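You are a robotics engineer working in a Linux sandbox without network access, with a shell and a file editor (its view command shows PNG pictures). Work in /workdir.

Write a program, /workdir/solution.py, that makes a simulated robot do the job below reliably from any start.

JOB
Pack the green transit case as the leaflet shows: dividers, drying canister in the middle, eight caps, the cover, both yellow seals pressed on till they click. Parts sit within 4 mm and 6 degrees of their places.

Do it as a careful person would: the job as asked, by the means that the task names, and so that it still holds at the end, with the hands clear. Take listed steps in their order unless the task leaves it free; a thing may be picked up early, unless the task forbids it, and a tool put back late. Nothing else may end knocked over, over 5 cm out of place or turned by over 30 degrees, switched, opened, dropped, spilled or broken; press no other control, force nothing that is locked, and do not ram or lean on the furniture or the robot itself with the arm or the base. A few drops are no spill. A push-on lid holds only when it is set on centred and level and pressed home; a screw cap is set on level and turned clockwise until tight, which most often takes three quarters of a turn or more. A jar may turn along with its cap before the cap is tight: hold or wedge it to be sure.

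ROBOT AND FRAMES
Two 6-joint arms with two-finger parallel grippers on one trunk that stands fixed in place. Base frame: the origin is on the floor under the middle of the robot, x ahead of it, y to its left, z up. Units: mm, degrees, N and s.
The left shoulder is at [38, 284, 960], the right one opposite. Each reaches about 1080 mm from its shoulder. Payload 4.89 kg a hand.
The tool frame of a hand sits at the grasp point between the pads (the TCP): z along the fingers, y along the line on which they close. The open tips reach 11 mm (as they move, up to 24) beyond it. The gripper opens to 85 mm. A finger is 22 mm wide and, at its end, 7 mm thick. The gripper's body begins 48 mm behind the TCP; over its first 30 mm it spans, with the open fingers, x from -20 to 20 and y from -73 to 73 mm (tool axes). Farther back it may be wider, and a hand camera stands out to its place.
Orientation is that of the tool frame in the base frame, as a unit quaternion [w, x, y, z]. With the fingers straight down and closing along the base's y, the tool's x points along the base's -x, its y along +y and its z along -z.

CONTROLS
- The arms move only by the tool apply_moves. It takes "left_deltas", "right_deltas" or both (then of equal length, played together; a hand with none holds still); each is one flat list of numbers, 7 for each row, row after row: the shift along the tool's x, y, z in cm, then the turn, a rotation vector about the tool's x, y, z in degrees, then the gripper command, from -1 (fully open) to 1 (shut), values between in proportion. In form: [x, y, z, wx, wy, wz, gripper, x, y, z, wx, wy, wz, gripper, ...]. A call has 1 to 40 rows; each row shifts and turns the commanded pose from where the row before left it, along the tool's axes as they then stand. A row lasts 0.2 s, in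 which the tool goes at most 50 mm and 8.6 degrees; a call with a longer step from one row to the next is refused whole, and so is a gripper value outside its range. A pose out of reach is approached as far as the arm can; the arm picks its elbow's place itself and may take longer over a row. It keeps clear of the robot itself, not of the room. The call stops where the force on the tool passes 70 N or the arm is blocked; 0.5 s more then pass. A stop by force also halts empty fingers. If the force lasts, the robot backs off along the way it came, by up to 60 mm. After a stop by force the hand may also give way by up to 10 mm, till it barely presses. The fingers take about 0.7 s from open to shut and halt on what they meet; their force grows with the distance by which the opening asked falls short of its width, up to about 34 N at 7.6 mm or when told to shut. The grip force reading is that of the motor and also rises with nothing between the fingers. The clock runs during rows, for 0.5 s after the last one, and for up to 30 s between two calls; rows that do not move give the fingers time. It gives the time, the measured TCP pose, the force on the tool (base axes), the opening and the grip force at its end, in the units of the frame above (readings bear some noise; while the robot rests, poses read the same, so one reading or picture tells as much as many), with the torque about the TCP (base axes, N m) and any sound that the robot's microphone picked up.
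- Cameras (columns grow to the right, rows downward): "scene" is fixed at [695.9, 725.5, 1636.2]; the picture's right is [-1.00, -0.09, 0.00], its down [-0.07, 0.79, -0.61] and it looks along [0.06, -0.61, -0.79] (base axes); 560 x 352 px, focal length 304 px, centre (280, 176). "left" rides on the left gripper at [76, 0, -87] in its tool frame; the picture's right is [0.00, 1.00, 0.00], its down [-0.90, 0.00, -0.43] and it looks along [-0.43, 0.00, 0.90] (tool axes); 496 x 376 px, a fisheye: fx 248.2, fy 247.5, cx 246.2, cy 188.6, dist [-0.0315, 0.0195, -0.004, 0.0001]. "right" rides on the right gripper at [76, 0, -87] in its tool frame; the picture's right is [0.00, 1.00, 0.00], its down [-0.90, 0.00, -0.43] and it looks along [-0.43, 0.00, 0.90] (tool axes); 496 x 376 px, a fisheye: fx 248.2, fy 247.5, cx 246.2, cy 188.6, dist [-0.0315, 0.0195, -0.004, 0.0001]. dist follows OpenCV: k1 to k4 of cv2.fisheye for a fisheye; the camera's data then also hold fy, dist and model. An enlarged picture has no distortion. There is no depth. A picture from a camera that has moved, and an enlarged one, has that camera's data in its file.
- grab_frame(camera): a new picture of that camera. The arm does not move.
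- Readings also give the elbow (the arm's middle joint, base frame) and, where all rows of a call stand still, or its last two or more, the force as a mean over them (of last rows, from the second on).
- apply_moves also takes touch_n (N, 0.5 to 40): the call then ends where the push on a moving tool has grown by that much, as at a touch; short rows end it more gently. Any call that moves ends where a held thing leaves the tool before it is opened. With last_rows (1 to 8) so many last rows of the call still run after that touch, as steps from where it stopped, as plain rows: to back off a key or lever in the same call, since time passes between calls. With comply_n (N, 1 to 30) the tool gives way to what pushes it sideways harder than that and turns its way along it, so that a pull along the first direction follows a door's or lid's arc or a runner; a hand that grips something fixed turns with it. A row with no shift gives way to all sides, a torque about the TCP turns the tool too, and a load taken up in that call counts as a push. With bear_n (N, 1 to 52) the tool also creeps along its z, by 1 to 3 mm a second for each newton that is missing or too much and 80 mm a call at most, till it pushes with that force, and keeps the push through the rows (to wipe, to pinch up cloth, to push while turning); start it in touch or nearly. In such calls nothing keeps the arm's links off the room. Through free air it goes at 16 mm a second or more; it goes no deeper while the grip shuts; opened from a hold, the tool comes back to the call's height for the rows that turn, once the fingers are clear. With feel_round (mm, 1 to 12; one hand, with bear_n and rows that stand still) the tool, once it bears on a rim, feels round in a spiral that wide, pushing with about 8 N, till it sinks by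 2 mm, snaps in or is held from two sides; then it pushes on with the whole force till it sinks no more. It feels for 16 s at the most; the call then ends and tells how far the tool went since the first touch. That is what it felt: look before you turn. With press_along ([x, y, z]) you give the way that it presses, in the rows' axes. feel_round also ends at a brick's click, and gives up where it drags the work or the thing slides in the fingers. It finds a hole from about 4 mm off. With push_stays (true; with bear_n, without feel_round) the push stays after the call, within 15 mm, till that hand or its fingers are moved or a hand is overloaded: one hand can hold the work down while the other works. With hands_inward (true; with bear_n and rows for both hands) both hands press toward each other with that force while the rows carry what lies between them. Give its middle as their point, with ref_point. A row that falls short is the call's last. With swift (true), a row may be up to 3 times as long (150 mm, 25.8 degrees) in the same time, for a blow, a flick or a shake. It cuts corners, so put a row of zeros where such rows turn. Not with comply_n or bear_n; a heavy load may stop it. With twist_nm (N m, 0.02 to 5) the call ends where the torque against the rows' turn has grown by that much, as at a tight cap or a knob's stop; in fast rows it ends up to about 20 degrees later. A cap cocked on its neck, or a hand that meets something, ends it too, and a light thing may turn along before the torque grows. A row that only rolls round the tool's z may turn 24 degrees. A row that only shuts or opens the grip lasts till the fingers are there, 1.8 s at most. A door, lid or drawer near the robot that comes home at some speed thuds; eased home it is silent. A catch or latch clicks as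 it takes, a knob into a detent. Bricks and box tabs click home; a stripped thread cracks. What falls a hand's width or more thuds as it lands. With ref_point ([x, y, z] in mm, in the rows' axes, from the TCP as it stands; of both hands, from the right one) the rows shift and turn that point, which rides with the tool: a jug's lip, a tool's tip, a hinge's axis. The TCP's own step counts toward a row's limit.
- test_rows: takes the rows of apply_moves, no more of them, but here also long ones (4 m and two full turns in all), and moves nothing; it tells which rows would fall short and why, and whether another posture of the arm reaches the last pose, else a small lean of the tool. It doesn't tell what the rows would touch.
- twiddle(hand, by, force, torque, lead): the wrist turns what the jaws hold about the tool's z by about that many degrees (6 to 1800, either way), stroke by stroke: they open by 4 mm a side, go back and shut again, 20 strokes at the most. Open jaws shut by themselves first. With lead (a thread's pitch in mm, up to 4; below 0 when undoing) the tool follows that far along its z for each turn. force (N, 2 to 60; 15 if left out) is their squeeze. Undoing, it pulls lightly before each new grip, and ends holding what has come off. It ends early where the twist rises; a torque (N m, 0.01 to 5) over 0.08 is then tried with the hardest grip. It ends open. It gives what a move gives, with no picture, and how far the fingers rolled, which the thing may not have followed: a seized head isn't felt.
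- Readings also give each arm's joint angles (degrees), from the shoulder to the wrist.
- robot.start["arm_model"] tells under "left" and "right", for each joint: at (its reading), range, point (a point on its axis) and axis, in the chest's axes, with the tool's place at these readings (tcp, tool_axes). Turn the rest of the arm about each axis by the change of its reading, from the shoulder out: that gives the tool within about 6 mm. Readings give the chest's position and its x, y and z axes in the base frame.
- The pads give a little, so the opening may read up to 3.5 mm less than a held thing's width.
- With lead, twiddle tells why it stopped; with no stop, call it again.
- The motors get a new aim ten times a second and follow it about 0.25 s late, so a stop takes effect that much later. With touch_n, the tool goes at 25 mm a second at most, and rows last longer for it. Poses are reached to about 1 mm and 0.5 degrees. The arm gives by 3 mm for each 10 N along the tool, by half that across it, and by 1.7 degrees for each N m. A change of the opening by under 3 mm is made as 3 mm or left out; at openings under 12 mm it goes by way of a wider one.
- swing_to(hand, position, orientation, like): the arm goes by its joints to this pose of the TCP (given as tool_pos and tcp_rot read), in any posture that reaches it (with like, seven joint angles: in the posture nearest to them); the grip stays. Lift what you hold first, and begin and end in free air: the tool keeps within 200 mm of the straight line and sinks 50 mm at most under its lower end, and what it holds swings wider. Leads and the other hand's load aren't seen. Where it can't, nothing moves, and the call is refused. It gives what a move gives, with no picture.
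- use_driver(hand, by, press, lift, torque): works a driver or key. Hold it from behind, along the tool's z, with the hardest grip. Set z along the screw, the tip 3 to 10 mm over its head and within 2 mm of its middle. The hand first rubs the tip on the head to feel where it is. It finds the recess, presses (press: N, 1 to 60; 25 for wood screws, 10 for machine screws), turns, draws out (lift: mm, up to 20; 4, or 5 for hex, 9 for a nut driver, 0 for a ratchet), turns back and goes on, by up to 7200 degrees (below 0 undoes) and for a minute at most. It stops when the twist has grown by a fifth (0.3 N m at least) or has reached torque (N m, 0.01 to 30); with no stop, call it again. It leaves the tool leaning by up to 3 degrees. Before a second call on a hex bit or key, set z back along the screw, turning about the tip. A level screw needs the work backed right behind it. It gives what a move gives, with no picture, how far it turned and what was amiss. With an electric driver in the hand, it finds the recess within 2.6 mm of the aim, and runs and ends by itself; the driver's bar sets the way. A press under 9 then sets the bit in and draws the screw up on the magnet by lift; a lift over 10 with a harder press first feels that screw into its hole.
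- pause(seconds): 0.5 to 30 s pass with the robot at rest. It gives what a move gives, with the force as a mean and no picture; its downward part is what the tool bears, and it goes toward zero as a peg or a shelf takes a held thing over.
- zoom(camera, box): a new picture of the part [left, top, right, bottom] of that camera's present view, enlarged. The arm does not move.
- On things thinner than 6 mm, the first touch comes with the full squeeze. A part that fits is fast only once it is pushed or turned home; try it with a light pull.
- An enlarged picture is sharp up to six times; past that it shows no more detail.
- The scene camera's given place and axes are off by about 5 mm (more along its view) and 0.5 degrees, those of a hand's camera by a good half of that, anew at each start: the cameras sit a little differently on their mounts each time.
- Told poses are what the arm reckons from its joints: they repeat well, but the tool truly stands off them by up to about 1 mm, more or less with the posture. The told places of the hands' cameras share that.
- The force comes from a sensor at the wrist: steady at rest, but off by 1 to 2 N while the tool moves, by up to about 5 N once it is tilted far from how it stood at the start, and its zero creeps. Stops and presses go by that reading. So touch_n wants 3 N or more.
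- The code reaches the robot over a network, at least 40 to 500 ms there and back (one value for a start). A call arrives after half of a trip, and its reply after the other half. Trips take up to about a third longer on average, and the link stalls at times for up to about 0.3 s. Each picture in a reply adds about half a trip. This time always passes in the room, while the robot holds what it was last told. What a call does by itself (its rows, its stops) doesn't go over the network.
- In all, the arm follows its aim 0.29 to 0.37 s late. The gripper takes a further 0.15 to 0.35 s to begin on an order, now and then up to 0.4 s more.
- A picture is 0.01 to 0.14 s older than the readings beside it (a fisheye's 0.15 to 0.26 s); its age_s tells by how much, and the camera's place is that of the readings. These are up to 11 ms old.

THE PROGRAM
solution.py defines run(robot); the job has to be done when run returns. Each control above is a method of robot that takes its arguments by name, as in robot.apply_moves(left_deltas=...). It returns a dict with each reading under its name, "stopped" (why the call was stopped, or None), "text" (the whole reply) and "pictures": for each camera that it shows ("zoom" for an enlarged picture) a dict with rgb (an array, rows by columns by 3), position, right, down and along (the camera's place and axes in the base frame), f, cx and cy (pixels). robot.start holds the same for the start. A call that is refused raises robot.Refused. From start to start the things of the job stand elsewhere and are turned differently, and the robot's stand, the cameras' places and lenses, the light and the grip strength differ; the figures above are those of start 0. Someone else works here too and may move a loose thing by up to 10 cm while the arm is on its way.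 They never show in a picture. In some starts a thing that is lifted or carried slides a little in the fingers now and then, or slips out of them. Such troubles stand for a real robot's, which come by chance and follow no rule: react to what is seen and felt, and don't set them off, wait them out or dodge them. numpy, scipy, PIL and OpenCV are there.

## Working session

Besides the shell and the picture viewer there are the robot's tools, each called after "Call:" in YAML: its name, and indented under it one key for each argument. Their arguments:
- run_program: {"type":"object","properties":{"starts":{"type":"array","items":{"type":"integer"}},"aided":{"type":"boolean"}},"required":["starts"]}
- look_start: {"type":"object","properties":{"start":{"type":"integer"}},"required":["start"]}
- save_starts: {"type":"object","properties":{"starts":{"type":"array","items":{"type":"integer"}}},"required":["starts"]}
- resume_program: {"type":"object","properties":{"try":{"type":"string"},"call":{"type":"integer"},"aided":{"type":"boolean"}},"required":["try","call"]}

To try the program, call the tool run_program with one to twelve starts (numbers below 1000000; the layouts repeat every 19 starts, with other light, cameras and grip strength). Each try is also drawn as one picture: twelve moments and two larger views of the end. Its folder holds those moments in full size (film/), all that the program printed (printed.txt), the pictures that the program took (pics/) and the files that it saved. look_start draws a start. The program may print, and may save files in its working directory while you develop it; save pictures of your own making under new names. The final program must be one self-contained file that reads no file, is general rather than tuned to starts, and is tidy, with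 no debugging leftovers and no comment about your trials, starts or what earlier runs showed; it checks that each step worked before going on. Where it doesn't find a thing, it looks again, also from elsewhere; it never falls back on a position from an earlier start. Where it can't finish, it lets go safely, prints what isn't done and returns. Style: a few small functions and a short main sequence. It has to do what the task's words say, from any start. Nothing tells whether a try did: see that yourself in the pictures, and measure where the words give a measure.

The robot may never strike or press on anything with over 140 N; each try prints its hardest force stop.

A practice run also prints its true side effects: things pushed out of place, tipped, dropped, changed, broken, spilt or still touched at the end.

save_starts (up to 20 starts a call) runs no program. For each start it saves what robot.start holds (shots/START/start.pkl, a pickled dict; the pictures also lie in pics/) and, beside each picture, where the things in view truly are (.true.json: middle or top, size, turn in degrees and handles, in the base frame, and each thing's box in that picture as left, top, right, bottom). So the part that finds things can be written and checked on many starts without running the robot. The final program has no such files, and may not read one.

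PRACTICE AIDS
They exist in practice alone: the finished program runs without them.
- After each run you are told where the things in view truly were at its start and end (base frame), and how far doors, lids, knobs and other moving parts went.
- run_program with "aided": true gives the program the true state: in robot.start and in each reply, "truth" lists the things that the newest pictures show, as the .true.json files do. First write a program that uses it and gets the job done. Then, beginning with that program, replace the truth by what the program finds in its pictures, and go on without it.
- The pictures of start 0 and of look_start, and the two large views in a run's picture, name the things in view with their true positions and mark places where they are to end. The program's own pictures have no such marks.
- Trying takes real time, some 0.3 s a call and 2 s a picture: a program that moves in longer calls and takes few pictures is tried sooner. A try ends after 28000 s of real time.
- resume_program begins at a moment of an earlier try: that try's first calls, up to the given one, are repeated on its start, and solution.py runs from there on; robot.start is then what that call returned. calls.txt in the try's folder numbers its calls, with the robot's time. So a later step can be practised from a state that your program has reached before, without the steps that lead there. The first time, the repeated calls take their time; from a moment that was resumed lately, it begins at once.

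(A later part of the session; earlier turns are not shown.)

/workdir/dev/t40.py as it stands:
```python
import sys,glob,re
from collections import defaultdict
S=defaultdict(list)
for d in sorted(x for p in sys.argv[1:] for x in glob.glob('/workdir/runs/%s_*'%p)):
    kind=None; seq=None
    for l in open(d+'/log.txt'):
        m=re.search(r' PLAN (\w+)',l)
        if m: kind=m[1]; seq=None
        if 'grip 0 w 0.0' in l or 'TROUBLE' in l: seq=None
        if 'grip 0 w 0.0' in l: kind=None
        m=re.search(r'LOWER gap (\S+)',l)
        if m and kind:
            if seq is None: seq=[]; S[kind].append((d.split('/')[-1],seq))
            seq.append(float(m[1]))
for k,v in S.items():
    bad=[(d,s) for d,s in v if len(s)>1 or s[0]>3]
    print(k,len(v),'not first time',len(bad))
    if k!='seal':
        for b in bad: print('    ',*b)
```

Call:
run_program:
  starts: [2,5,7,9,11,16]
  aided: true

```text
start 2: the program ran to its end; ended at 782 s after 264 calls; force stops 0; side effects: none; picture: runs/022_start2/film.png
truly, at the start (base frame, mm): transit case middle [856.0, -99.0, 775.0], turned -92.0 degrees; brown divider middle [708.0, 125.0, 767.0], turned -90.0 degrees; brown divider middle [752.0, 125.0, 767.0], turned -90.0 degrees; white divider middle [797.0, 125.0, 767.0], turned -90.0 degrees; white divider middle [842.0, 125.0, 767.0], turned -90.0 degrees; white-banded cap middle [646.0, -283.0, 779.0], turned -32.0 degrees; white-banded cap middle [723.0, -85.0, 779.0], turned 36.0 degrees; white-banded cap middle [852.0, -476.0, 779.0], turned 81.0 degrees; white-banded cap middle [719.0, -509.0, 779.0], turned 112.0 degrees; white-banded cap middle [740.0, -402.0, 779.0], turned -17.0 degrees; white-banded cap middle [994.0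, -429.0, 779.0], turned -178.0 degrees; white-banded cap middle [1015.0, -18.0, 779.0], turned -113.0 degrees; white-banded cap middle [907.0, -260.0, 785.0], turned -174.0 degrees; drying canister middle [1017.0, -219.0, 778.0], turned 149.0 degrees; transit case cover middle [844.0, 354.0, 770.0], turned -60.0 degrees; yellow seal middle [911.0, -418.0, 749.0], turned -10.0 degrees
truly, at the end (base frame, mm): transit case middle [856.0, -99.0, 775.0], turned -92.0 degrees; brown divider middle [834.0, -97.0, 769.0], turned -92.0 degrees; brown divider middle [879.0, -99.0, 769.0], turned 88.0 degrees; white divider middle [858.0, -75.0, 769.0], turned -2.0 degrees; white divider middle [856.0, -121.0, 769.0], turned 178.0 degrees; white-banded cap middle [646.0, -283.0, 779.0], turned -32.0 degrees; white-banded cap middle [723.0, -85.0, 779.0], turned 36.0 degrees; white-banded cap middle [852.0, -476.0, 779.0], turned 81.0 degrees; white-banded cap middle [719.0, -509.0, 779.0], turned 112.0 degrees; white-banded cap middle [740.0, -402.0, 779.0], turned -17.0 degrees; white-banded cap middle [994.0, -429.0, 779.0], turned -178.0 degrees; white-banded cap middle [1015.0, -18.0, 779.0], turned -113.0 degrees; white-banded cap middle [907.0, -260.0, 785.0], turned -174.0 degrees; drying canister middle [1017.0, -219.0, 778.0], turned 149.0 degrees; transit case cover middle [844.0, 354.0, 770.0], turned -60.0 degrees; yellow seal middle [911.0, -418.0, 749.0], turned -10.0 degrees
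Trying again: forced drop.
Trying again: forced drop.
Trying again: no hand can take the white divider to its place.
Trying again: forced drop.
The case is packed and sealed.

start 5: the program ran to its end; ended at 910 s after 295 calls; force stops 0; side effects: none; picture: runs/022_start5/film.png
truly, at the start (base frame, mm): transit case middle [849.0, -86.0, 775.0], turned -83.0 degrees; brown divider middle [707.0, 125.0, 767.0], turned -90.0 degrees; brown divider middle [752.0, 125.0, 767.0], turned -90.0 degrees; white divider middle [797.0, 125.0, 767.0], turned -90.0 degrees; white divider middle [842.0, 125.0, 767.0], turned -90.0 degrees; white-banded cap middle [658.0, -260.0, 779.0], turned 18.0 degrees; white-banded cap middle [714.0, -414.0, 779.0], turned 30.0 degrees; white-banded cap middle [720.0, -33.0, 779.0], turned 62.0 degrees; white-banded cap middle [977.0, -371.0, 779.0], turned 145.0 degrees; white-banded cap middle [842.0, -259.0, 785.0], turned -90.0 degrees; white-banded cap middle [851.0, -421.0, 779.0], turned -75.0 degrees; white-banded cap middle [965.0, -286.0, 779.0], turned 107.0 degrees; white-banded cap middle [984.0, -75.0, 779.0], turned -55.0 degrees; drying canister middle [916.0, -479.0, 778.0], turned -104.0 degrees; transit case cover middle [816.0, 306.0, 770.0], turned -175.0 degrees; yellow seal middle [723.0, 29.0, 749.0], turned 91.0 degrees
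truly, at the end (base frame, mm): transit case middle [849.0, -86.0, 775.0], turned -83.0 degrees; brown divider middle [826.0, -88.0, 769.0], turned 97.0 degrees; brown divider middle [770.0, 171.0, 757.0], turned -88.0 degrees; white divider middle [797.0, 125.0, 767.0], turned -90.0 degrees; white divider middle [842.0, 125.0, 767.0], turned -90.0 degrees; white-banded cap middle [658.0, -260.0, 779.0], turned 18.0 degrees; white-banded cap middle [714.0, -414.0, 779.0], turned 30.0 degrees; white-banded cap middle [720.0, -33.0, 779.0], turned 62.0 degrees; white-banded cap middle [977.0, -371.0, 779.0], turned 145.0 degrees; white-banded cap middle [842.0, -259.0, 785.0], turned -90.0 degrees; white-banded cap middle [851.0, -421.0, 779.0], turned -75.0 degrees; white-banded cap middle [965.0, -286.0, 779.0], turned 107.0 degrees; white-banded cap middle [984.0, -75.0, 779.0], turned -55.0 degrees; drying canister middle [916.0, -479.0, 778.0], turned -104.0 degrees; transit case cover middle [815.0, 310.0, 770.0], turned -178.0 degrees; yellow seal middle [723.0, 29.0, 749.0], turned 91.0 degrees
Trying again: forced drop.
Trying again: no hand can take the brown divider to its place.
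Trying again: the hand touched something on its way down to the brown divider.
Trying again: the hand touched something on its way down to the brown divider.
Trying again: the hand touched something on its way down to the brown divider.
Trying again: the hand touched something on its way down to the brown divider.
Trying again: the hand touched something on its way down to the brown divider.
Trying again: the hand touched something on its way down to the brown divider.
Trying again: the hand touched something on its way down to the brown divider.
Not packed: brown divider, white divider, white divider

start 7: the program ran to its end; ended at 731 s after 245 calls; force stops 0; side effects: none; picture: runs/022_start7/film.png
truly, at the start (base frame, mm): transit case middle [785.0, -30.0, 775.0], turned -90.0 degrees; brown divider middle [657.0, 175.0, 767.0], turned -90.0 degrees; brown divider middle [702.0, 175.0, 767.0], turned -90.0 degrees; white divider middle [747.0, 175.0, 767.0], turned -90.0 degrees; white divider middle [792.0, 175.0, 767.0], turned -90.0 degrees; white-banded cap middle [727.0, -499.0, 779.0], turned -110.0 degrees; white-banded cap middle [708.0, -361.0, 779.0], turned -124.0 degrees; white-banded cap middle [896.0, -134.0, 779.0], turned 99.0 degrees; white-banded cap middle [922.0, -13.0, 779.0], turned 152.0 degrees; white-banded cap middle [940.0, -246.0, 779.0], turned 29.0 degrees; white-banded cap middle [1034.0, -252.0, 779.0], turned 88.0 degrees; white-banded cap middle [900.0, 97.0, 779.0], turned -108.0 degrees; white-banded cap middle [869.0, -373.0, 779.0], turned 95.0 degrees; drying canister middle [853.0, -457.0, 778.0], turned 37.0 degrees; transit case cover middle [796.0, 391.0, 770.0], turned 156.0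 degrees; yellow seal middle [922.0, -426.0, 749.0], turned 161.0 degrees
truly, at the end (base frame, mm): transit case middle [785.0, -30.0, 775.0], turned -90.0 degrees; brown divider middle [807.0, -31.0, 769.0], turned 90.0 degrees; brown divider middle [762.0, -30.0, 769.0], turned -90.0 degrees; white divider middle [785.0, -54.0, 769.0], turned 180.0 degrees; white divider middle [785.0, -8.0, 769.0], turned 180.0 degrees; white-banded cap middle [727.0, -499.0, 779.0], turned -110.0 degrees; white-banded cap middle [708.0, -361.0, 779.0], turned -124.0 degrees; white-banded cap middle [896.0, -134.0, 779.0], turned 99.0 degrees; white-banded cap middle [922.0, -13.0, 779.0], turned 152.0 degrees; white-banded cap middle [940.0, -246.0, 779.0], turned 29.0 degrees; white-banded cap middle [1034.0, -252.0, 779.0], turned 88.0 degrees; white-banded cap middle [900.0, 97.0, 779.0], turned -108.0 degrees; white-banded cap middle [869.0, -373.0, 779.0], turned 95.0 degrees; drying canister middle [853.0, -457.0, 778.0], turned 37.0 degrees; transit case cover middle [796.0, 391.0, 770.0], turned 156.0 degrees; yellow seal middle [922.0, -426.0, 749.0], turned 161.0 degrees
Trying again: forced drop.
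Trying again: forced drop.
Trying again: forced drop.
The case is packed and sealed.

start 9: the program ran to its end; ended at 666 s after 245 calls; force stops 0; side effects: none; picture: runs/022_start9/film.png
truly, at the start (base frame, mm): transit case middle [821.0, -98.0, 775.0], turned -88.0 degrees; brown divider middle [658.0, 125.0, 767.0], turned -90.0 degrees; brown divider middle [703.0, 125.0, 767.0], turned -90.0 degrees; white divider middle [748.0, 125.0, 767.0], turned -90.0 degrees; white divider middle [792.0, 125.0, 767.0], turned -90.0 degrees; white-banded cap middle [665.0, -402.0, 779.0], turned -35.0 degrees; white-banded cap middle [698.0, -143.0, 779.0], turned -134.0 degrees; white-banded cap middle [664.0, -548.0, 779.0], turned -133.0 degrees; white-banded cap middle [802.0, -413.0, 779.0], turned 143.0 degrees; white-banded cap middle [808.0, -257.0, 785.0], turned -90.0 degrees; white-banded cap middle [808.0, -320.0, 785.0], turned -90.0 degrees; white-banded cap middle [1036.0, -296.0, 779.0], turned 143.0 degrees; white-banded cap middle [940.0, -433.0, 779.0], turned -142.0 degrees; drying canister middle [873.0, -500.0, 778.0], turned -164.0 degrees; transit case cover middle [809.0, 382.0, 770.0], turned 26.0 degrees; yellow seal middle [813.0, -515.0, 749.0], turned 107.0 degrees
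truly, at the end (base frame, mm): transit case middle [821.0, -98.0, 775.0], turned -88.0 degrees; brown divider middle [799.0, -99.0, 769.0], turned -89.0 degrees; brown divider middle [844.0, -97.0, 769.0], turned 92.0 degrees; white divider middle [822.0, -120.0, 769.0], turned 2.0 degrees; white divider middle [821.0, -76.0, 769.0], turned -178.0 degrees; white-banded cap middle [665.0, -402.0, 779.0], turned -35.0 degrees; white-banded cap middle [698.0, -143.0, 779.0], turned -134.0 degrees; white-banded cap middle [664.0, -548.0, 779.0], turned -133.0 degrees; white-banded cap middle [802.0, -413.0, 779.0], turned 143.0 degrees; white-banded cap middle [808.0, -257.0, 785.0], turned -90.0 degrees; white-banded cap middle [808.0, -320.0, 785.0], turned -90.0 degrees; white-banded cap middle [1036.0, -296.0, 779.0], turned 143.0 degrees; white-banded cap middle [940.0, -433.0, 779.0], turned -142.0 degrees; drying canister middle [873.0, -500.0, 778.0], turned -164.0 degrees; transit case cover middle [809.0, 382.0, 770.0], turned 26.0 degrees; yellow seal middle [813.0, -515.0, 749.0], turned 107.0 degrees
Trying again: forced drop.
Trying again: forced drop.
Trying again: forced drop.
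The case is packed and sealed.

start 11: the program ran to its end; ended at 1077 s after 319 calls; force stops 0; side effects: none; picture: runs/022_start11/film.png
truly, at the start (base frame, mm): transit case middle [778.0, -142.0, 775.0], turned -94.0 degrees; brown divider middle [658.0, 75.0, 767.0], turned -90.0 degrees; brown divider middle [703.0, 75.0, 767.0], turned -90.0 degrees; white divider middle [748.0, 75.0, 767.0], turned -90.0 degrees; white divider middle [792.0, 75.0, 767.0], turned -90.0 degrees; white-banded cap middle [655.0, -210.0, 779.0], turned -25.0 degrees; white-banded cap middle [641.0, -66.0, 779.0], turned 175.0 degrees; white-banded cap middle [933.0, -14.0, 779.0], turned 113.0 degrees; white-banded cap middle [670.0, -544.0, 779.0], turned -131.0 degrees; white-banded cap middle [943.0, -331.0, 779.0], turned -70.0 degrees; white-banded cap middle [948.0, -557.0, 779.0], turned 150.0 degrees; white-banded cap middle [941.0, -89.0, 779.0], turned -112.0 degrees; white-banded cap middle [946.0, -425.0, 779.0], turned 94.0 degrees; drying canister middle [867.0, -525.0, 778.0], turned 35.0 degrees; transit case cover middle [837.0, 284.0, 770.0], turned -25.0 degrees; yellow seal middle [752.0, -443.0, 749.0], turned -116.0 degrees
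truly, at the end (base frame, mm): transit case middle [778.0, -142.0, 775.0], turned -94.0 degrees; brown divider middle [756.0, -140.0, 769.0], turned -94.0 degrees; brown divider middle [721.0, 138.0, 755.0], turned -90.0 degrees; white divider middle [750.0, 75.0, 767.0], turned -90.0 degrees; white divider middle [792.0, 75.0, 767.0], turned -90.0 degrees; white-banded cap middle [655.0, -210.0, 779.0], turned -25.0 degrees; white-banded cap middle [641.0, -66.0, 779.0], turned 175.0 degrees; white-banded cap middle [933.0, -14.0, 779.0], turned 113.0 degrees; white-banded cap middle [670.0, -544.0, 779.0], turned -131.0 degrees; white-banded cap middle [943.0, -331.0, 779.0], turned -70.0 degrees; white-banded cap middle [948.0, -557.0, 779.0], turned 150.0 degrees; white-banded cap middle [941.0, -89.0, 779.0], turned -112.0 degrees; white-banded cap middle [946.0, -425.0, 779.0], turned 94.0 degrees; drying canister middle [867.0, -525.0, 778.0], turned 35.0 degrees; transit case cover middle [837.0, 284.0, 770.0], turned -25.0 degrees; yellow seal middle [752.0, -443.0, 749.0], turned -116.0 degrees
Trying again: forced drop.
Trying again: no hand can take the brown divider to its place.
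Trying again: no hand can take the brown divider to its place.
Trying again: the fingers did not close on the brown divider.
Trying again: the fingers did not close on the brown divider.
Trying again: the fingers did not close on the brown divider.
Trying again: the fingers did not close on the brown divider.
Trying again: the fingers did not close on the brown divider.
Trying again: the fingers did not close on the brown divider.
Not packed: brown divider, white divider, white divider

start 16: the program ran to its end; ended at 582 s after 228 calls; force stops 0; side effects: none; picture: runs/022_start16/film.png
truly, at the start (base frame, mm): transit case middle [835.0, -30.0, 775.0], turned -90.0 degrees; brown divider middle [707.0, 175.0, 767.0], turned -90.0 degrees; brown divider middle [752.0, 175.0, 767.0], turned -90.0 degrees; white divider middle [797.0, 175.0, 767.0], turned -90.0 degrees; white divider middle [842.0, 175.0, 767.0], turned -90.0 degrees; white-banded cap middle [701.0, 7.0, 779.0], turned -46.0 degrees; white-banded cap middle [690.0, -152.0, 779.0], turned -73.0 degrees; white-banded cap middle [689.0, -65.0, 779.0], turned 88.0 degrees; white-banded cap middle [991.0, -133.0, 779.0], turned 48.0 degrees; white-banded cap middle [818.0, -208.0, 785.0], turned -89.0 degrees; white-banded cap middle [819.0, -271.0, 785.0], turned -89.0 degrees; white-banded cap middle [1023.0, 8.0, 779.0], turned 168.0 degrees; white-banded cap middle [1056.0, -336.0, 779.0], turned -1.0 degrees; drying canister middle [885.0, -354.0, 778.0], turned -159.0 degrees; transit case cover middle [926.0, 371.0, 770.0], turned 18.0 degrees; yellow seal middle [739.0, -391.0, 749.0], turned -103.0 degrees
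truly, at the end (base frame, mm): transit case middle [835.0, -30.0, 775.0], turned -90.0 degrees; brown divider middle [858.0, -30.0, 769.0], turned -90.0 degrees; brown divider middle [812.0, -30.0, 769.0], turned -90.0 degrees; white divider middle [835.0, -7.0, 769.0], turned -180.0 degrees; white divider middle [834.0, -52.0, 769.0], turned 0.0 degrees; white-banded cap middle [701.0, 7.0, 779.0], turned -46.0 degrees; white-banded cap middle [690.0, -152.0, 779.0], turned -73.0 degrees; white-banded cap middle [689.0, -65.0, 779.0], turned 88.0 degrees; white-banded cap middle [991.0, -133.0, 779.0], turned 48.0 degrees; white-banded cap middle [818.0, -208.0, 785.0], turned -89.0 degrees; white-banded cap middle [819.0, -271.0, 785.0], turned -89.0 degrees; white-banded cap middle [1023.0, 8.0, 779.0], turned 168.0 degrees; white-banded cap middle [1056.0, -336.0, 779.0], turned -1.0 degrees; drying canister middle [885.0, -354.0, 778.0], turned -159.0 degrees; transit case cover middle [926.0, 371.0, 770.0], turned 18.0 degrees; yellow seal middle [739.0, -391.0, 749.0], turned -103.0 degrees
Trying again: forced drop.
Trying again: forced drop.
Trying again: forced drop.
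The case is packed and sealed.
```

```bash
cd /workdir/runs; for s in 5 11; do echo == $s; awk '/DROP/{f=1} f' 022_start$s/log.txt | grep -v "stock c\|stock seal\|fit#\|stock w\|stock b\|NOPLAN" | cut -c1-200 | head -48; done; cd ../dev; python3 t40.py 022
```

```text
== 5
42 t128 DROP brown divider lift 113 tilt [14.7  4.1  0. ]
43 t129 TROUBLE forced drop
58 t162 SEARCH brown divider truth [([707.0, 125.0, 767.0], -90.0, 0), ([772.0, 122.0, 757.0], -90.0, 90)]
67 t204 SEARCH found [748.9 121.3 757.5  90.5  -0.4  90.1]err [-0.1 -0.6  0.3] yaw -90.0 tilt 90
67 t204 PLAN brown divider [707.5 124.3 744.    0.    0.  -89.9] right tilt 0 w 3 roll 121 -83 to [826.5 -88.9 746. ] cost 16.1
70 t215     r {'touch_n': 6} [707.3 124.1 820.1] F [-0.3  0.2  0.8] M [-0.04, -0.04, 0.0] w 16.5  
72 t217     r {'touch_n': 6} [707.6 124.2 791.8] F [ 0.  -0.2  0. ] M [0.02, 0.02, 0.0] w 16.5  
74 t219   grip 0 w 2.8 F [ 0.  -0.3  0.2]
83 t240     r {'touch_n': 4} [826.1 -87.1 793.9] F [-0.3  0.   3.3] M [0.13, -0.01, -0.02] w 2.8  
83 t240   LOWER gap 0.2
84 t241   grip 16.0 w 16.0 F [ 0.1 -0.1  0.5]
85 t243 PLAN brown divider [748.9 141.3 756.6  90.    0.   90.1] left tilt 29 w 46 roll -96 -14 to [640.   0. 950.] cost 11.8
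85 t243 PLAN brown divider [748.8 156.3 756.6  90.    0.   90.1] left tilt 29 w 46 roll -96 -14 to [640.   0. 950.] cost 5.0
85 t243 PLAN brown divider [748.8 171.3 756.6  90.    0.   90.1] left tilt 29 w 46 roll -95 -14 to [640.   0. 950.] cost 3.6
85 t243 PLAN brown divider [749.  101.3 756.6  90.    0.   90.1] right tilt -29 w 46 roll 113 14 to [640.   0. 950.] cost 11.9
85 t243 PLAN brown divider [749.  101.3 756.6  90.    0.   90.1] left tilt -29 w 46 roll 71 163 to [640.   0. 950.] cost 11.8
85 t243 PLAN brown divider [768.9 121.4 756.6  90.    0.   90.1] right tilt -29 w 46 roll 115 14 to [640.   0. 950.] cost 12.4
85 t243 PLAN brown divider [768.9 121.4 756.6  90.    0.   90.1] left tilt 29 w 46 roll -107 -17 to [640.   0. 950.] cost 11.1
85 t243 PLAN brown divider [713.9 121.2 756.6  90.    0.   90.1] right tilt 29 w 46 roll -64 -166 to [640.   0. 950.] cost 15.4
85 t243 PLAN brown divider [713.9 121.2 756.6  90.    0.   90.1] left tilt 29 w 46 roll -108 -17 to [640.   0. 950.] cost 13.9
85 t243 PLAN brown divider [698.9 121.2 756.6  90.    0.   90.1] right tilt -29 w 46 roll 117 14 to [640.   0. 950.] cost 10.6
85 t243 PLAN brown divider [698.9 121.2 756.6  90.    0.   90.1] left tilt 29 w 46 roll -109 -17 to [640.   0. 950.] cost 9.1
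89 t260     l {'touch_n': 5} [772.7  36.1 780.7] F [ 0.3 -0.1  0.2] M [0.01, 0.04, 0.01] w 0.0  
90 t264     l {'touch_n': 8} [772.4  95.3 780.5] F [ 0.2 -0.8 -0.5] M [0.01, 0.01, 0.0] w 0.0  
91 t266 TROUBLE no hand can take the brown divider to its place
106 t299 SEARCH brown divider truth [([826.0, -88.0, 769.0], 97.0, 0), ([770.0, 171.0, 757.0], -88.0, 90)]
115 t344 SEARCH found [747.3 170.2 757.7 -90.9   0.9 -88.1]err [ 0.3 -0.1  0.3] yaw -88.0 tilt 90
115 t344 PLAN brown divider [747.3 170.2 755.9 -90.    0.  -88.1] left tilt 29 w 46 roll -97 -14 to [640.   0. 950.] cost 5.5
118 t354     l {'touch_n': 6} [768.9 229.1 805.9] F [0.6 0.  0.1] M [-0.01, 0.07, 0.02] w 58.8  
120 t356     l {'touch_n': 6} [769.7 229.  796.7] F [ 0.  -0.3  1.8] M [0.0, 0.06, -0.01] w 59.2 stopped in row 1 (left hand): the force on the tool changed by as much 
120 t356 TROUBLE the hand touched something on its way down to the brown divider
135 t386 SEARCH brown divider truth [([826.0, -88.0, 769.0], 97.0, 0), ([770.0, 171.0, 757.0], -88.0, 90)]
144 t434 SEARCH found [747.3 170.5 757.6  90.7  -0.8  91.9]err [0.3 0.2 0.3] yaw -88.0 tilt 90
144 t434 PLAN brown divider [747.3 170.5 756.2  90.    0.   91.9] left tilt 29 w 46 roll -96 -14 to [640.   0. 950.] cost 5.5
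147 t444     l {'touch_n': 6} [768.6 228.3 806.5] F [-0.1 -0.2 -0.2] M [0.03, -0.02, 0.0] w 58.8  
149 t446     l {'touch_n': 6} [769.2 229.  797.4] F [-0.6 -0.4  1.4] M [0.07, 0.01, -0.01] w 58.8 stopped in row 1 (left hand): the force on the tool changed by as much 
149 t446 TROUBLE the hand touched something on its way down to the brown divider
164 t476 SEARCH brown divider truth [([826.0, -88.0, 769.0], 97.0, 0), ([770.0, 171.0, 757.0], -88.0, 90)]
173 t529 SEARCH found [747.3 170.4 757.8  90.9  -0.7  91.8]err [0.3 0.1 0.4] yaw -88.0 tilt 90
173 t529 PLAN brown divider [747.3 170.4 756.3  90.    0.   91.8] left tilt 29 w 46 roll -96 -14 to [640.   0. 950.] cost 5.3
176 t538     l {'touch_n': 6} [769.3 228.2 806.9] F [ 0.3 -0.4  0. ] M [0.06, 0.04, 0.0] w 58.8  
178 t540     l {'touch_n': 6} [769.7 229.1 796.6] F [ 0.4 -0.5  1.3] M [0.06, 0.14, -0.01] w 58.8 stopped in row 1 (left hand): the force on the tool changed by as much 
178 t540 TROUBLE the hand touched something on its way down to the brown divider
193 t571 SEARCH brown divider truth [([826.0, -88.0, 769.0], 97.0, 0), ([770.0, 171.0, 757.0], -88.0, 90)]
202 t624 SEARCH found [747.3 170.4 757.7  90.8  -0.6  91.8]err [0.3 0.2 0.4] yaw -88.0 tilt 90
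202 t624 PLAN brown divider [747.3 170.4 756.4  90.    0.   91.8] left tilt 29 w 46 roll -96 -14 to [640.   0. 950.] cost 5.6
205 t634     l {'touch_n': 6} [769.4 227.5 806.7] F [ 0.2 -0.1  0. ] M [0.01, 0.05, 0.0] w 58.8  
207 t636     l {'touch_n': 6} [768.8 228.6 796.8] F [ 0.1 -0.2  0.4] M [0.04, 0.09, -0.01] w 58.8 stopped in row 1 (left hand): the force on the tool changed by as much 
== 11
42 t144 DROP brown divider lift 67 tilt [-4.5 -3.2  0. ]
43 t146 TROUBLE forced drop
58 t185 SEARCH brown divider truth [([658.0, 75.0, 767.0], -90.0, 0), ([723.0, 74.0, 757.0], -90.0, 90)]
67 t232 SEARCH found [700.2  73.5 756.9  88.8  -0.5  90.3]err [ 0.2 -0.4  0.4] yaw -90.0 tilt 90
67 t232 PLAN brown divider [658.4  74.6 744.    0.    0.  -90.2] right tilt 0 w 3 roll -60 -74 to [ 756.5 -140.1  746. ] cost 17.1
70 t244     r {'touch_n': 6} [658.3  75.9 819.6] F [-1.1 -0.4  0.5] M [0.05, -0.14, 0.01] w 16.0  
72 t248     r {'touch_n': 6} [659.8  76.2 792.3] F [-0.5 -0.3  0.2] M [0.05, -0.08, 0.03] w 16.0  
74 t251   grip 0 w 3.2 F [-3.   0.   0.4]
83 t272     r {'touch_n': 4} [ 756.  -138.8  794.2] F [-0.3 -0.5  2.9] M [-0.02, -0.04, 0.01] w 2.7  
83 t272   LOWER gap 0.2
84 t274   grip 16.0 w 16.0 F [-0.5 -0.5  0.3]
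85 t276 PLAN brown divider [700.1  93.5 756.3  90.    0.   90.3] right tilt -29 w 46 roll 122 17 to [640.   0. 950.] cost 13.4
85 t276 PLAN brown divider [700.1  93.5 756.3  90.    0.   90.3] left tilt 29 w 46 roll -101 -14 to [640.   0. 950.] cost 12.0
85 t276 PLAN brown divider [700.  108.5 756.3  90.    0.   90.3] right tilt -29 w 46 roll 122 17 to [640.   0. 950.] cost 4.3
85 t276 PLAN brown divider [700.  108.5 756.3  90.    0.   90.3] left tilt 29 w 46 roll -100 -14 to [640.   0. 950.] cost 3.2
85 t276 PLAN brown divider [700.  123.5 756.3  90.    0.   90.3] right tilt -29 w 46 roll 123 17 to [640.   0. 950.] cost 4.0
85 t276 PLAN brown divider [700.  123.5 756.3  90.    0.   90.3] left tilt 29 w 46 roll -99 -14 to [640.   0. 950.] cost 0.8
85 t276 PLAN brown divider [700.3  53.5 756.3  90.    0.   90.3] right tilt -29 w 46 roll 111 14 to [640.   0. 950.] cost 11.9
85 t276 PLAN brown divider [700.3  53.5 756.3  90.    0.   90.3] left tilt 29 w 46 roll -114 -17 to [640.   0. 950.] cost 11.6
85 t276 PLAN brown divider [720.2  73.6 756.3  90.    0.   90.3] right tilt -29 w 46 roll 120 17 to [640.   0. 950.] cost 12.0
85 t276 PLAN brown divider [720.2  73.6 756.3  90.    0.   90.3] left tilt 29 w 46 roll -103 -14 to [640.   0. 950.] cost 11.8
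85 t276 PLAN brown divider [665.2  73.3 756.3  90.    0.   90.3] right tilt 29 w 46 roll -66 -166 to [640.   0. 950.] cost 16.5
85 t276 PLAN brown divider [665.2  73.3 756.3  90.    0.   90.3] left tilt 29 w 46 roll -113 -17 to [640.   0. 950.] cost 15.3
85 t276 PLAN brown divider [650.2  73.2 756.3  90.    0.   90.3] right tilt -29 w 46 roll 122 17 to [640.   0. 950.] cost 10.8
85 t276 PLAN brown divider [650.2  73.2 756.3  90.    0.   90.3] left tilt 29 w 46 roll -104 -14 to [640.   0. 950.] cost 10.6
89 t289     r {'touch_n': 5} [723.9 -11.4 780.7] F [-0.7 -1.   0.4] M [0.12, -0.08, 0.01] w 0.0  
90 t292     r {'touch_n': 8} [723.5  14.6 780.7] F [-0.5 -1.6  0.2] M [-0.03, -0.13, -0.01] w 0.0 stopped in row 2 (right hand): the force on the tool changed by as muc 
91 t295 TROUBLE no hand can take the brown divider to its place
106 t334 SEARCH brown divider truth [([756.0, -140.0, 769.0], -94.0, 0), ([723.0, 91.0, 757.0], -90.0, 90)]
115 t381 SEARCH found [699.6  90.4 757.3 -89.    0.2 -90. ]err [-0.4 -0.6  0.7] yaw -90.0 tilt 90
115 t381 PLAN brown divider [699.6  55.4 757.  -90.    0.  -90. ] right tilt -29 w 46 roll 112 14 to [640.   0. 950.] cost 12.1
115 t381 PLAN brown divider [699.6  55.4 757.  -90.    0.  -90. ] left tilt 29 w 46 roll -113 -17 to [640.   0. 950.] cost 11.7
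115 t381 PLAN brown divider [699.6  40.4 757.  -90.    0.  -90. ] right tilt -29 w 46 roll 111 14 to [640.   0. 950.] cost 6.8
115 t381 PLAN brown divider [699.6  40.4 757.  -90.    0.  -90. ] left tilt 29 w 46 roll -114 -17 to [640.   0. 950.] cost 6.6
115 t381 PLAN brown divider [699.6 110.4 757.  -90.    0.  -90. ] right tilt -29 w 46 roll 123 17 to [640.   0. 950.] cost 3.3
115 t381 PLAN brown divider [699.6 110.4 757.  -90.    0.  -90. ] left tilt -29 w 46 roll 80 166 to [640.   0. 950.] cost 2.1
115 t381 PLAN brown divider [699.7 125.4 757.  -90.    0.  -90. ] right tilt -29 w 46 roll 124 17 to [640.   0. 950.] cost 4.2
115 t381 PLAN brown divider [699.7 125.4 757.  -90.    0.  -90. ] left tilt 29 w 46 roll -99 -14 to [640.   0. 950.] cost 0.8
115 t381 PLAN brown divider [699.7 140.4 757.  -90.    0.  -90. ] right tilt -29 w 46 roll 124 17 to [640.   0. 950.] cost 5.6
115 t381 PLAN brown divider [699.7 140.4 757.  -90.    0.  -90. ] left tilt 29 w 46 roll -97 -14 to [640.   0. 950.] cost 0.8
115 t381 PLAN brown divider [719.6  90.4 757.  -90.    0.  -90. ] right tilt -29 w 46 roll 121 17 to [640.   0. 950.] cost 12.1
115 t381 PLAN brown divider [719.6  90.4 757.  -90.    0.  -90. ] left tilt 29 w 46 roll -101 -14 to [640.   0. 950.] cost 10.4
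115 t381 PLAN brown divider [664.6  90.5 757.  -90.    0.  -90. ] right tilt -29 w 46 roll 123 17 to [640.   0. 950.] cost 10.9
115 t381 PLAN brown divider [664.6  90.5 757.  -90.    0.  -90. ] left tilt 29 w 46 roll -102 -14 to [640.   0. 950.] cost 10.8
115 t381 PLAN brown divider [649.6  90.5 757.  -90.    0.  -90. ] right tilt -29 w 46 roll 124 17 to [640.   0. 950.] cost 5.7
115 t381 PLAN brown divider [649.6  90.5 757.  -90.    0.  -90. ] left tilt 29 w 46 roll -102 -14 to [640.   0. 950.] cost 5.4
118 t393     r {'touch_n': 5} [722.5   4.8 781.1] F [ 0.  -0.1 -0.2] M [-0.01, 0.01, 0.02] w 0.0  
119 t397     r {'touch_n': 8} [722.7  64.7 780.9] F [ 0.  -0.5  0.3] M [0.05, -0.02, 0.0] w 0.0  
brown 10 not first time 2
     022_start9 [40.6, 0.3]
     022_start9 [14.0]
white 8 not first time 1
     022_start7 [3.4]
```

```bash
cd /workdir/runs; awk '$1>=120 && $1<=185' 022_start11/log.txt | grep -v "stock c\|stock seal\|stock w\|stock b" | cut -c1-200; grep -B3 -A6 "gap 14.0\|gap 40.6" 022_start9/log.txt | grep -v fit | cut -c1-200;  grep -B1 -A6 "gap 3.4" 022_start7/log.txt | cut -c1-200
```

```text
120 t400 TROUBLE no hand can take the brown divider to its place
135 t438 SEARCH brown divider truth [([756.0, -140.0, 769.0], -94.0, 0), ([723.0, 139.0, 755.0], -90.0, 90)]
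144 t486   fit#149 brown divider [50, 51, 52, 53] q0.93 d [ 0.5 -1.1 -0.1 -0.7  0.4  0.2] yaw90.0 err [ 0.4  0.5 -0.1] yaw -90.0 tilt 90
144 t486   fit#150 brown divider [50, 51, 52, 53] q0.93 d [ 4.2 -1.2  1.  -2.2 -1.1 -2. ] yaw90.1 err [ 0.4  0.5 -0.1] yaw -90.0 tilt 90
144 t486   fit#151 brown divider [50, 51, 52, 53] q0.93 d [ 4.4 -2.8  1.3 -4.9 -1.6 -2.5] yaw90.1 err [ 0.4  0.5 -0.1] yaw -90.0 tilt 90
144 t486   fit#152 brown divider [50, 51, 52, 53] q0.93 d [ 3.8 -3.8  1.6 -5.3 -1.4 -2.6] yaw90.0 err [ 0.4  0.5 -0.1] yaw -90.0 tilt 90
144 t486   fit#153 brown divider [50, 51, 52, 53] q0.93 d [ 4.3 -2.2  0.9 -4.8 -2.  -2.9] yaw90.1 err [ 0.4  0.5 -0.1] yaw -90.0 tilt 90
144 t486 SEARCH found [700.5 139.7 756.1  93.1  11.7  90. ]err [ 0.4  0.5 -0.1] yaw -90.0 tilt 90
144 t486 NOPLAN brown divider [700.5 139.7 756.1  93.1  11.7  90. ] [ 800.9 -143.6  746.     0.     0.    85.8]
144 t486 PLAN brown divider [700.5 139.7 756.1  93.1  11.7  90. ] right tilt 29 w 46 roll -58 -166 to [640.   0. 950.] cost 25.1
144 t486 PLAN brown divider [700.5 139.7 756.1  93.1  11.7  90. ] left tilt 29 w 46 roll -93 -14 to [640.   0. 950.] cost 5.7
146 t492   fit#154 brown divider [54] q0.93 d [ 0.5  0.1  0.6 -0.   0.  -0. ] yaw90.1 err [ 1.   1.  -0.1] yaw -90.0 tilt 90
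147 t498     l {'touch_n': 6} [726.4 206.8 792.5] F [-0.2  0.9  0.7] M [-0.09, -0.02, 0.06] w 59.2  
148 t498   fit#155 brown divider [55] q0.94 d [-0.4 -0.1 -0.4  0.  -0.   0. ] yaw90.0 err [ 0.7  0.5 -0.1] yaw -90.0 tilt 90
149 t501     l {'touch_n': 6} [725.2 199.3 765.1] F [-0.6  1.4  0.5] M [-0.17, -0.06, 0.06] w 59.2  
150 t501   fit#156 brown divider [56] q0.93 d [-0.2 -0.   0.3 -0.   0.  -0. ] yaw90.1 err [ 1.   0.3 -0.1] yaw -90.0 tilt 90
151 t504     l {'touch_n': 3} [724.8 198.4 762.9] F [-1.   1.1  1.2] M [-0.1, -0.09, 0.05] w 59.2 stopped in row 6 (left hand): the force on the tool changed by as much 
152 t506   grip 42 w 42.3 F [-0.6  1.5  5.2]
153 t509   grip 59.0 w 59.2 F [-0.7  1.2  0.2]
153 t509 TROUBLE the fingers did not close on the brown divider
168 t546 SEARCH brown divider truth [([756.0, -140.0, 769.0], -94.0, 0), ([723.0, 139.0, 755.0], -90.0, 90)]
177 t603   fit#176 brown divider [63, 64, 65, 66] q0.95 d [-0.8  0.2  0.5  1.4 -0.3  0.5] yaw-90.0 err [-0.4  0.7  0.1] yaw -90.0 tilt 90
177 t603   fit#177 brown divider [63, 64, 65, 66] q0.95 d [-1.8  4.8  2.8 -1.4 -0.3  6.7] yaw-90.0 err [-0.4  0.6  0.1] yaw -90.0 tilt 90
177 t603   fit#178 brown divider [63, 64, 65, 66] q0.95 d [-1.6  4.9  1.3  6.6 -4.   5.8] yaw-90.0 err [-0.4  0.7  0.1] yaw -90.0 tilt 90
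177 t603   fit#179 brown divider [63, 64, 65, 66] q0.95 d [-2.3  5.   1.1  6.  -4.5  7.7] yaw-90.0 err [-0.4  0.6  0.1] yaw -90.0 tilt 90
177 t603   fit#180 brown divider [63, 64, 65, 66] q0.95 d [-1.2  3.3  0.7 11.5 -4.2  4.7] yaw-90.0 err [-0.4  0.7  0.1] yaw -90.0 tilt 90
177 t603 SEARCH found [699.6 139.9 756.3 -92.9 -12.3 -90. ]err [-0.4  0.7  0.1] yaw -90.0 tilt 90
177 t603 NOPLAN brown divider [699.6 139.9 756.3 -92.9 -12.3 -90. ] [ 801.3 -143.7  746.     0.     0.    85.8]
177 t603 NOPLAN brown divider [699.6 139.9 756.3 -92.9 -12.3 -90. ] [640.   0. 950. -45.   0.   0.]
177 t603 PLAN brown divider [699.6 139.9 756.3 -92.9 -12.3 -90. ] left tilt 29 w 46 roll -92 -14 to [640.   0. 950.] cost 6.1
179 t608   fit#181 brown divider [67] q0.94 d [ 0.3  0.1  0.5 -0.1  0.4 -0. ] yaw90.4 err [0.1 1.1 0.1] yaw -90.0 tilt 90
180 t614     l {'touch_n': 6} [724.5 206.9 792.5] F [-0.4  0.8  0.5] M [-0.07, -0.04, 0.04] w 59.2  
181 t614   fit#182 brown divider [68] q0.92 d [-0.4 -0.1  0.  -0.   0.1 -0. ] yaw90.5 err [0.1 0.7 0.1] yaw -90.0 tilt 90
182 t618     l {'touch_n': 6} [724.4 200.1 764.3] F [0.  1.  0.4] M [-0.12, 0.01, 0.04] w 59.2  
183 t618   fit#183 brown divider [69] q0.93 d [-0.1 -0.   0.1  0.  -0.   0. ] yaw90.5 err [0.2 0.7 0.1] yaw -90.0 tilt 90
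184 t621     l {'touch_n': 3} [724.5 199.  762.3] F [-0.5  0.8  1.4] M [-0.07, -0.01, 0.03] w 59.2 stopped in row 6 (left hand): the force on the tool changed by as much 
185 t623   grip 42 w 40.5 F [2.9 1.6 5.6]
83 t232     r {'touch_n': 4} [798.7 -96.4 834.3] F [-1.4  0.6 -1.1] M [-0.09, 0.12, 0.11] w 3.1 stopped in row 15 (right hand): the force on the tool changed by as mu 
83 t232   LOWER gap 40.6
87 t241     r {'touch_n': 4} [798.8 -96.  794.8] F [0.1 0.3 1.8] M [-0.01, 0.03, 0.06] w 2.8  
87 t241   LOWER gap 0.3
--
118 t310     r {'touch_n': 4} [843.9 -97.1 807.7] F [-0.8  0.6 -0.2] M [-0.05, 0.04, 0.06] w 2.8 stopped in row 22 (right hand): the force on the tool changed by as mu 
118 t310   LOWER gap 14.0
119 t314     r {'bear_n': 10} [844.4 -97.1 793.5] F [-3.4 -1.1  9.2] M [0.06, 0.15, 0.16] w 3.1  
119 t314   PUSH gap -0.2
120 t316   grip 16.0 w 16.1 F [0.1 0.3 0.4]
121 t318 PLAN white divider [793.3 125.6 744.    0.    0.  -90. ] left tilt 8 w 3 roll 80 -27 to [821.1 -75.8 746. ] cost 17.3
125 t335     l {'touch_n': 6} [792.7 130.3 820.5] F [ 0.  -0.1  0.3] M [0.0, 0.0, 0.01] w 16.4  
236 t698     r {'touch_n': 4} [784.3 -53.  795.2] F [-0.2  0.7  0.4] M [-0.1, -0.04, 0.02] w 2.7 stopped in row 28 (right hand): the force on the tool changed by as mu 
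236 t698   LOWER gap 3.4
237 t702     r {'bear_n': 10} [784.8 -52.6 795.1] F [-3.6 -0.8 11.2] M [-0.14, 0.08, 0.02] w 2.7  
237 t702   PUSH gap 3.3
238 t704   grip 16.0 w 16.0 F [-0.4  0.5 -0.1]
240 t709   grip 0 w 0.0 F [-0.1  0.5 -0.5]
241 t716     r {'touch_n': 4} [784.2 -52.6 815.9] F [-0.2  0.6  0.3] M [-0.09, -0.06, 0.03] w 0.0 stopped in row 28 (right hand): the force on the tool changed by as mu 
241 t716   LOWER gap -0.1
```

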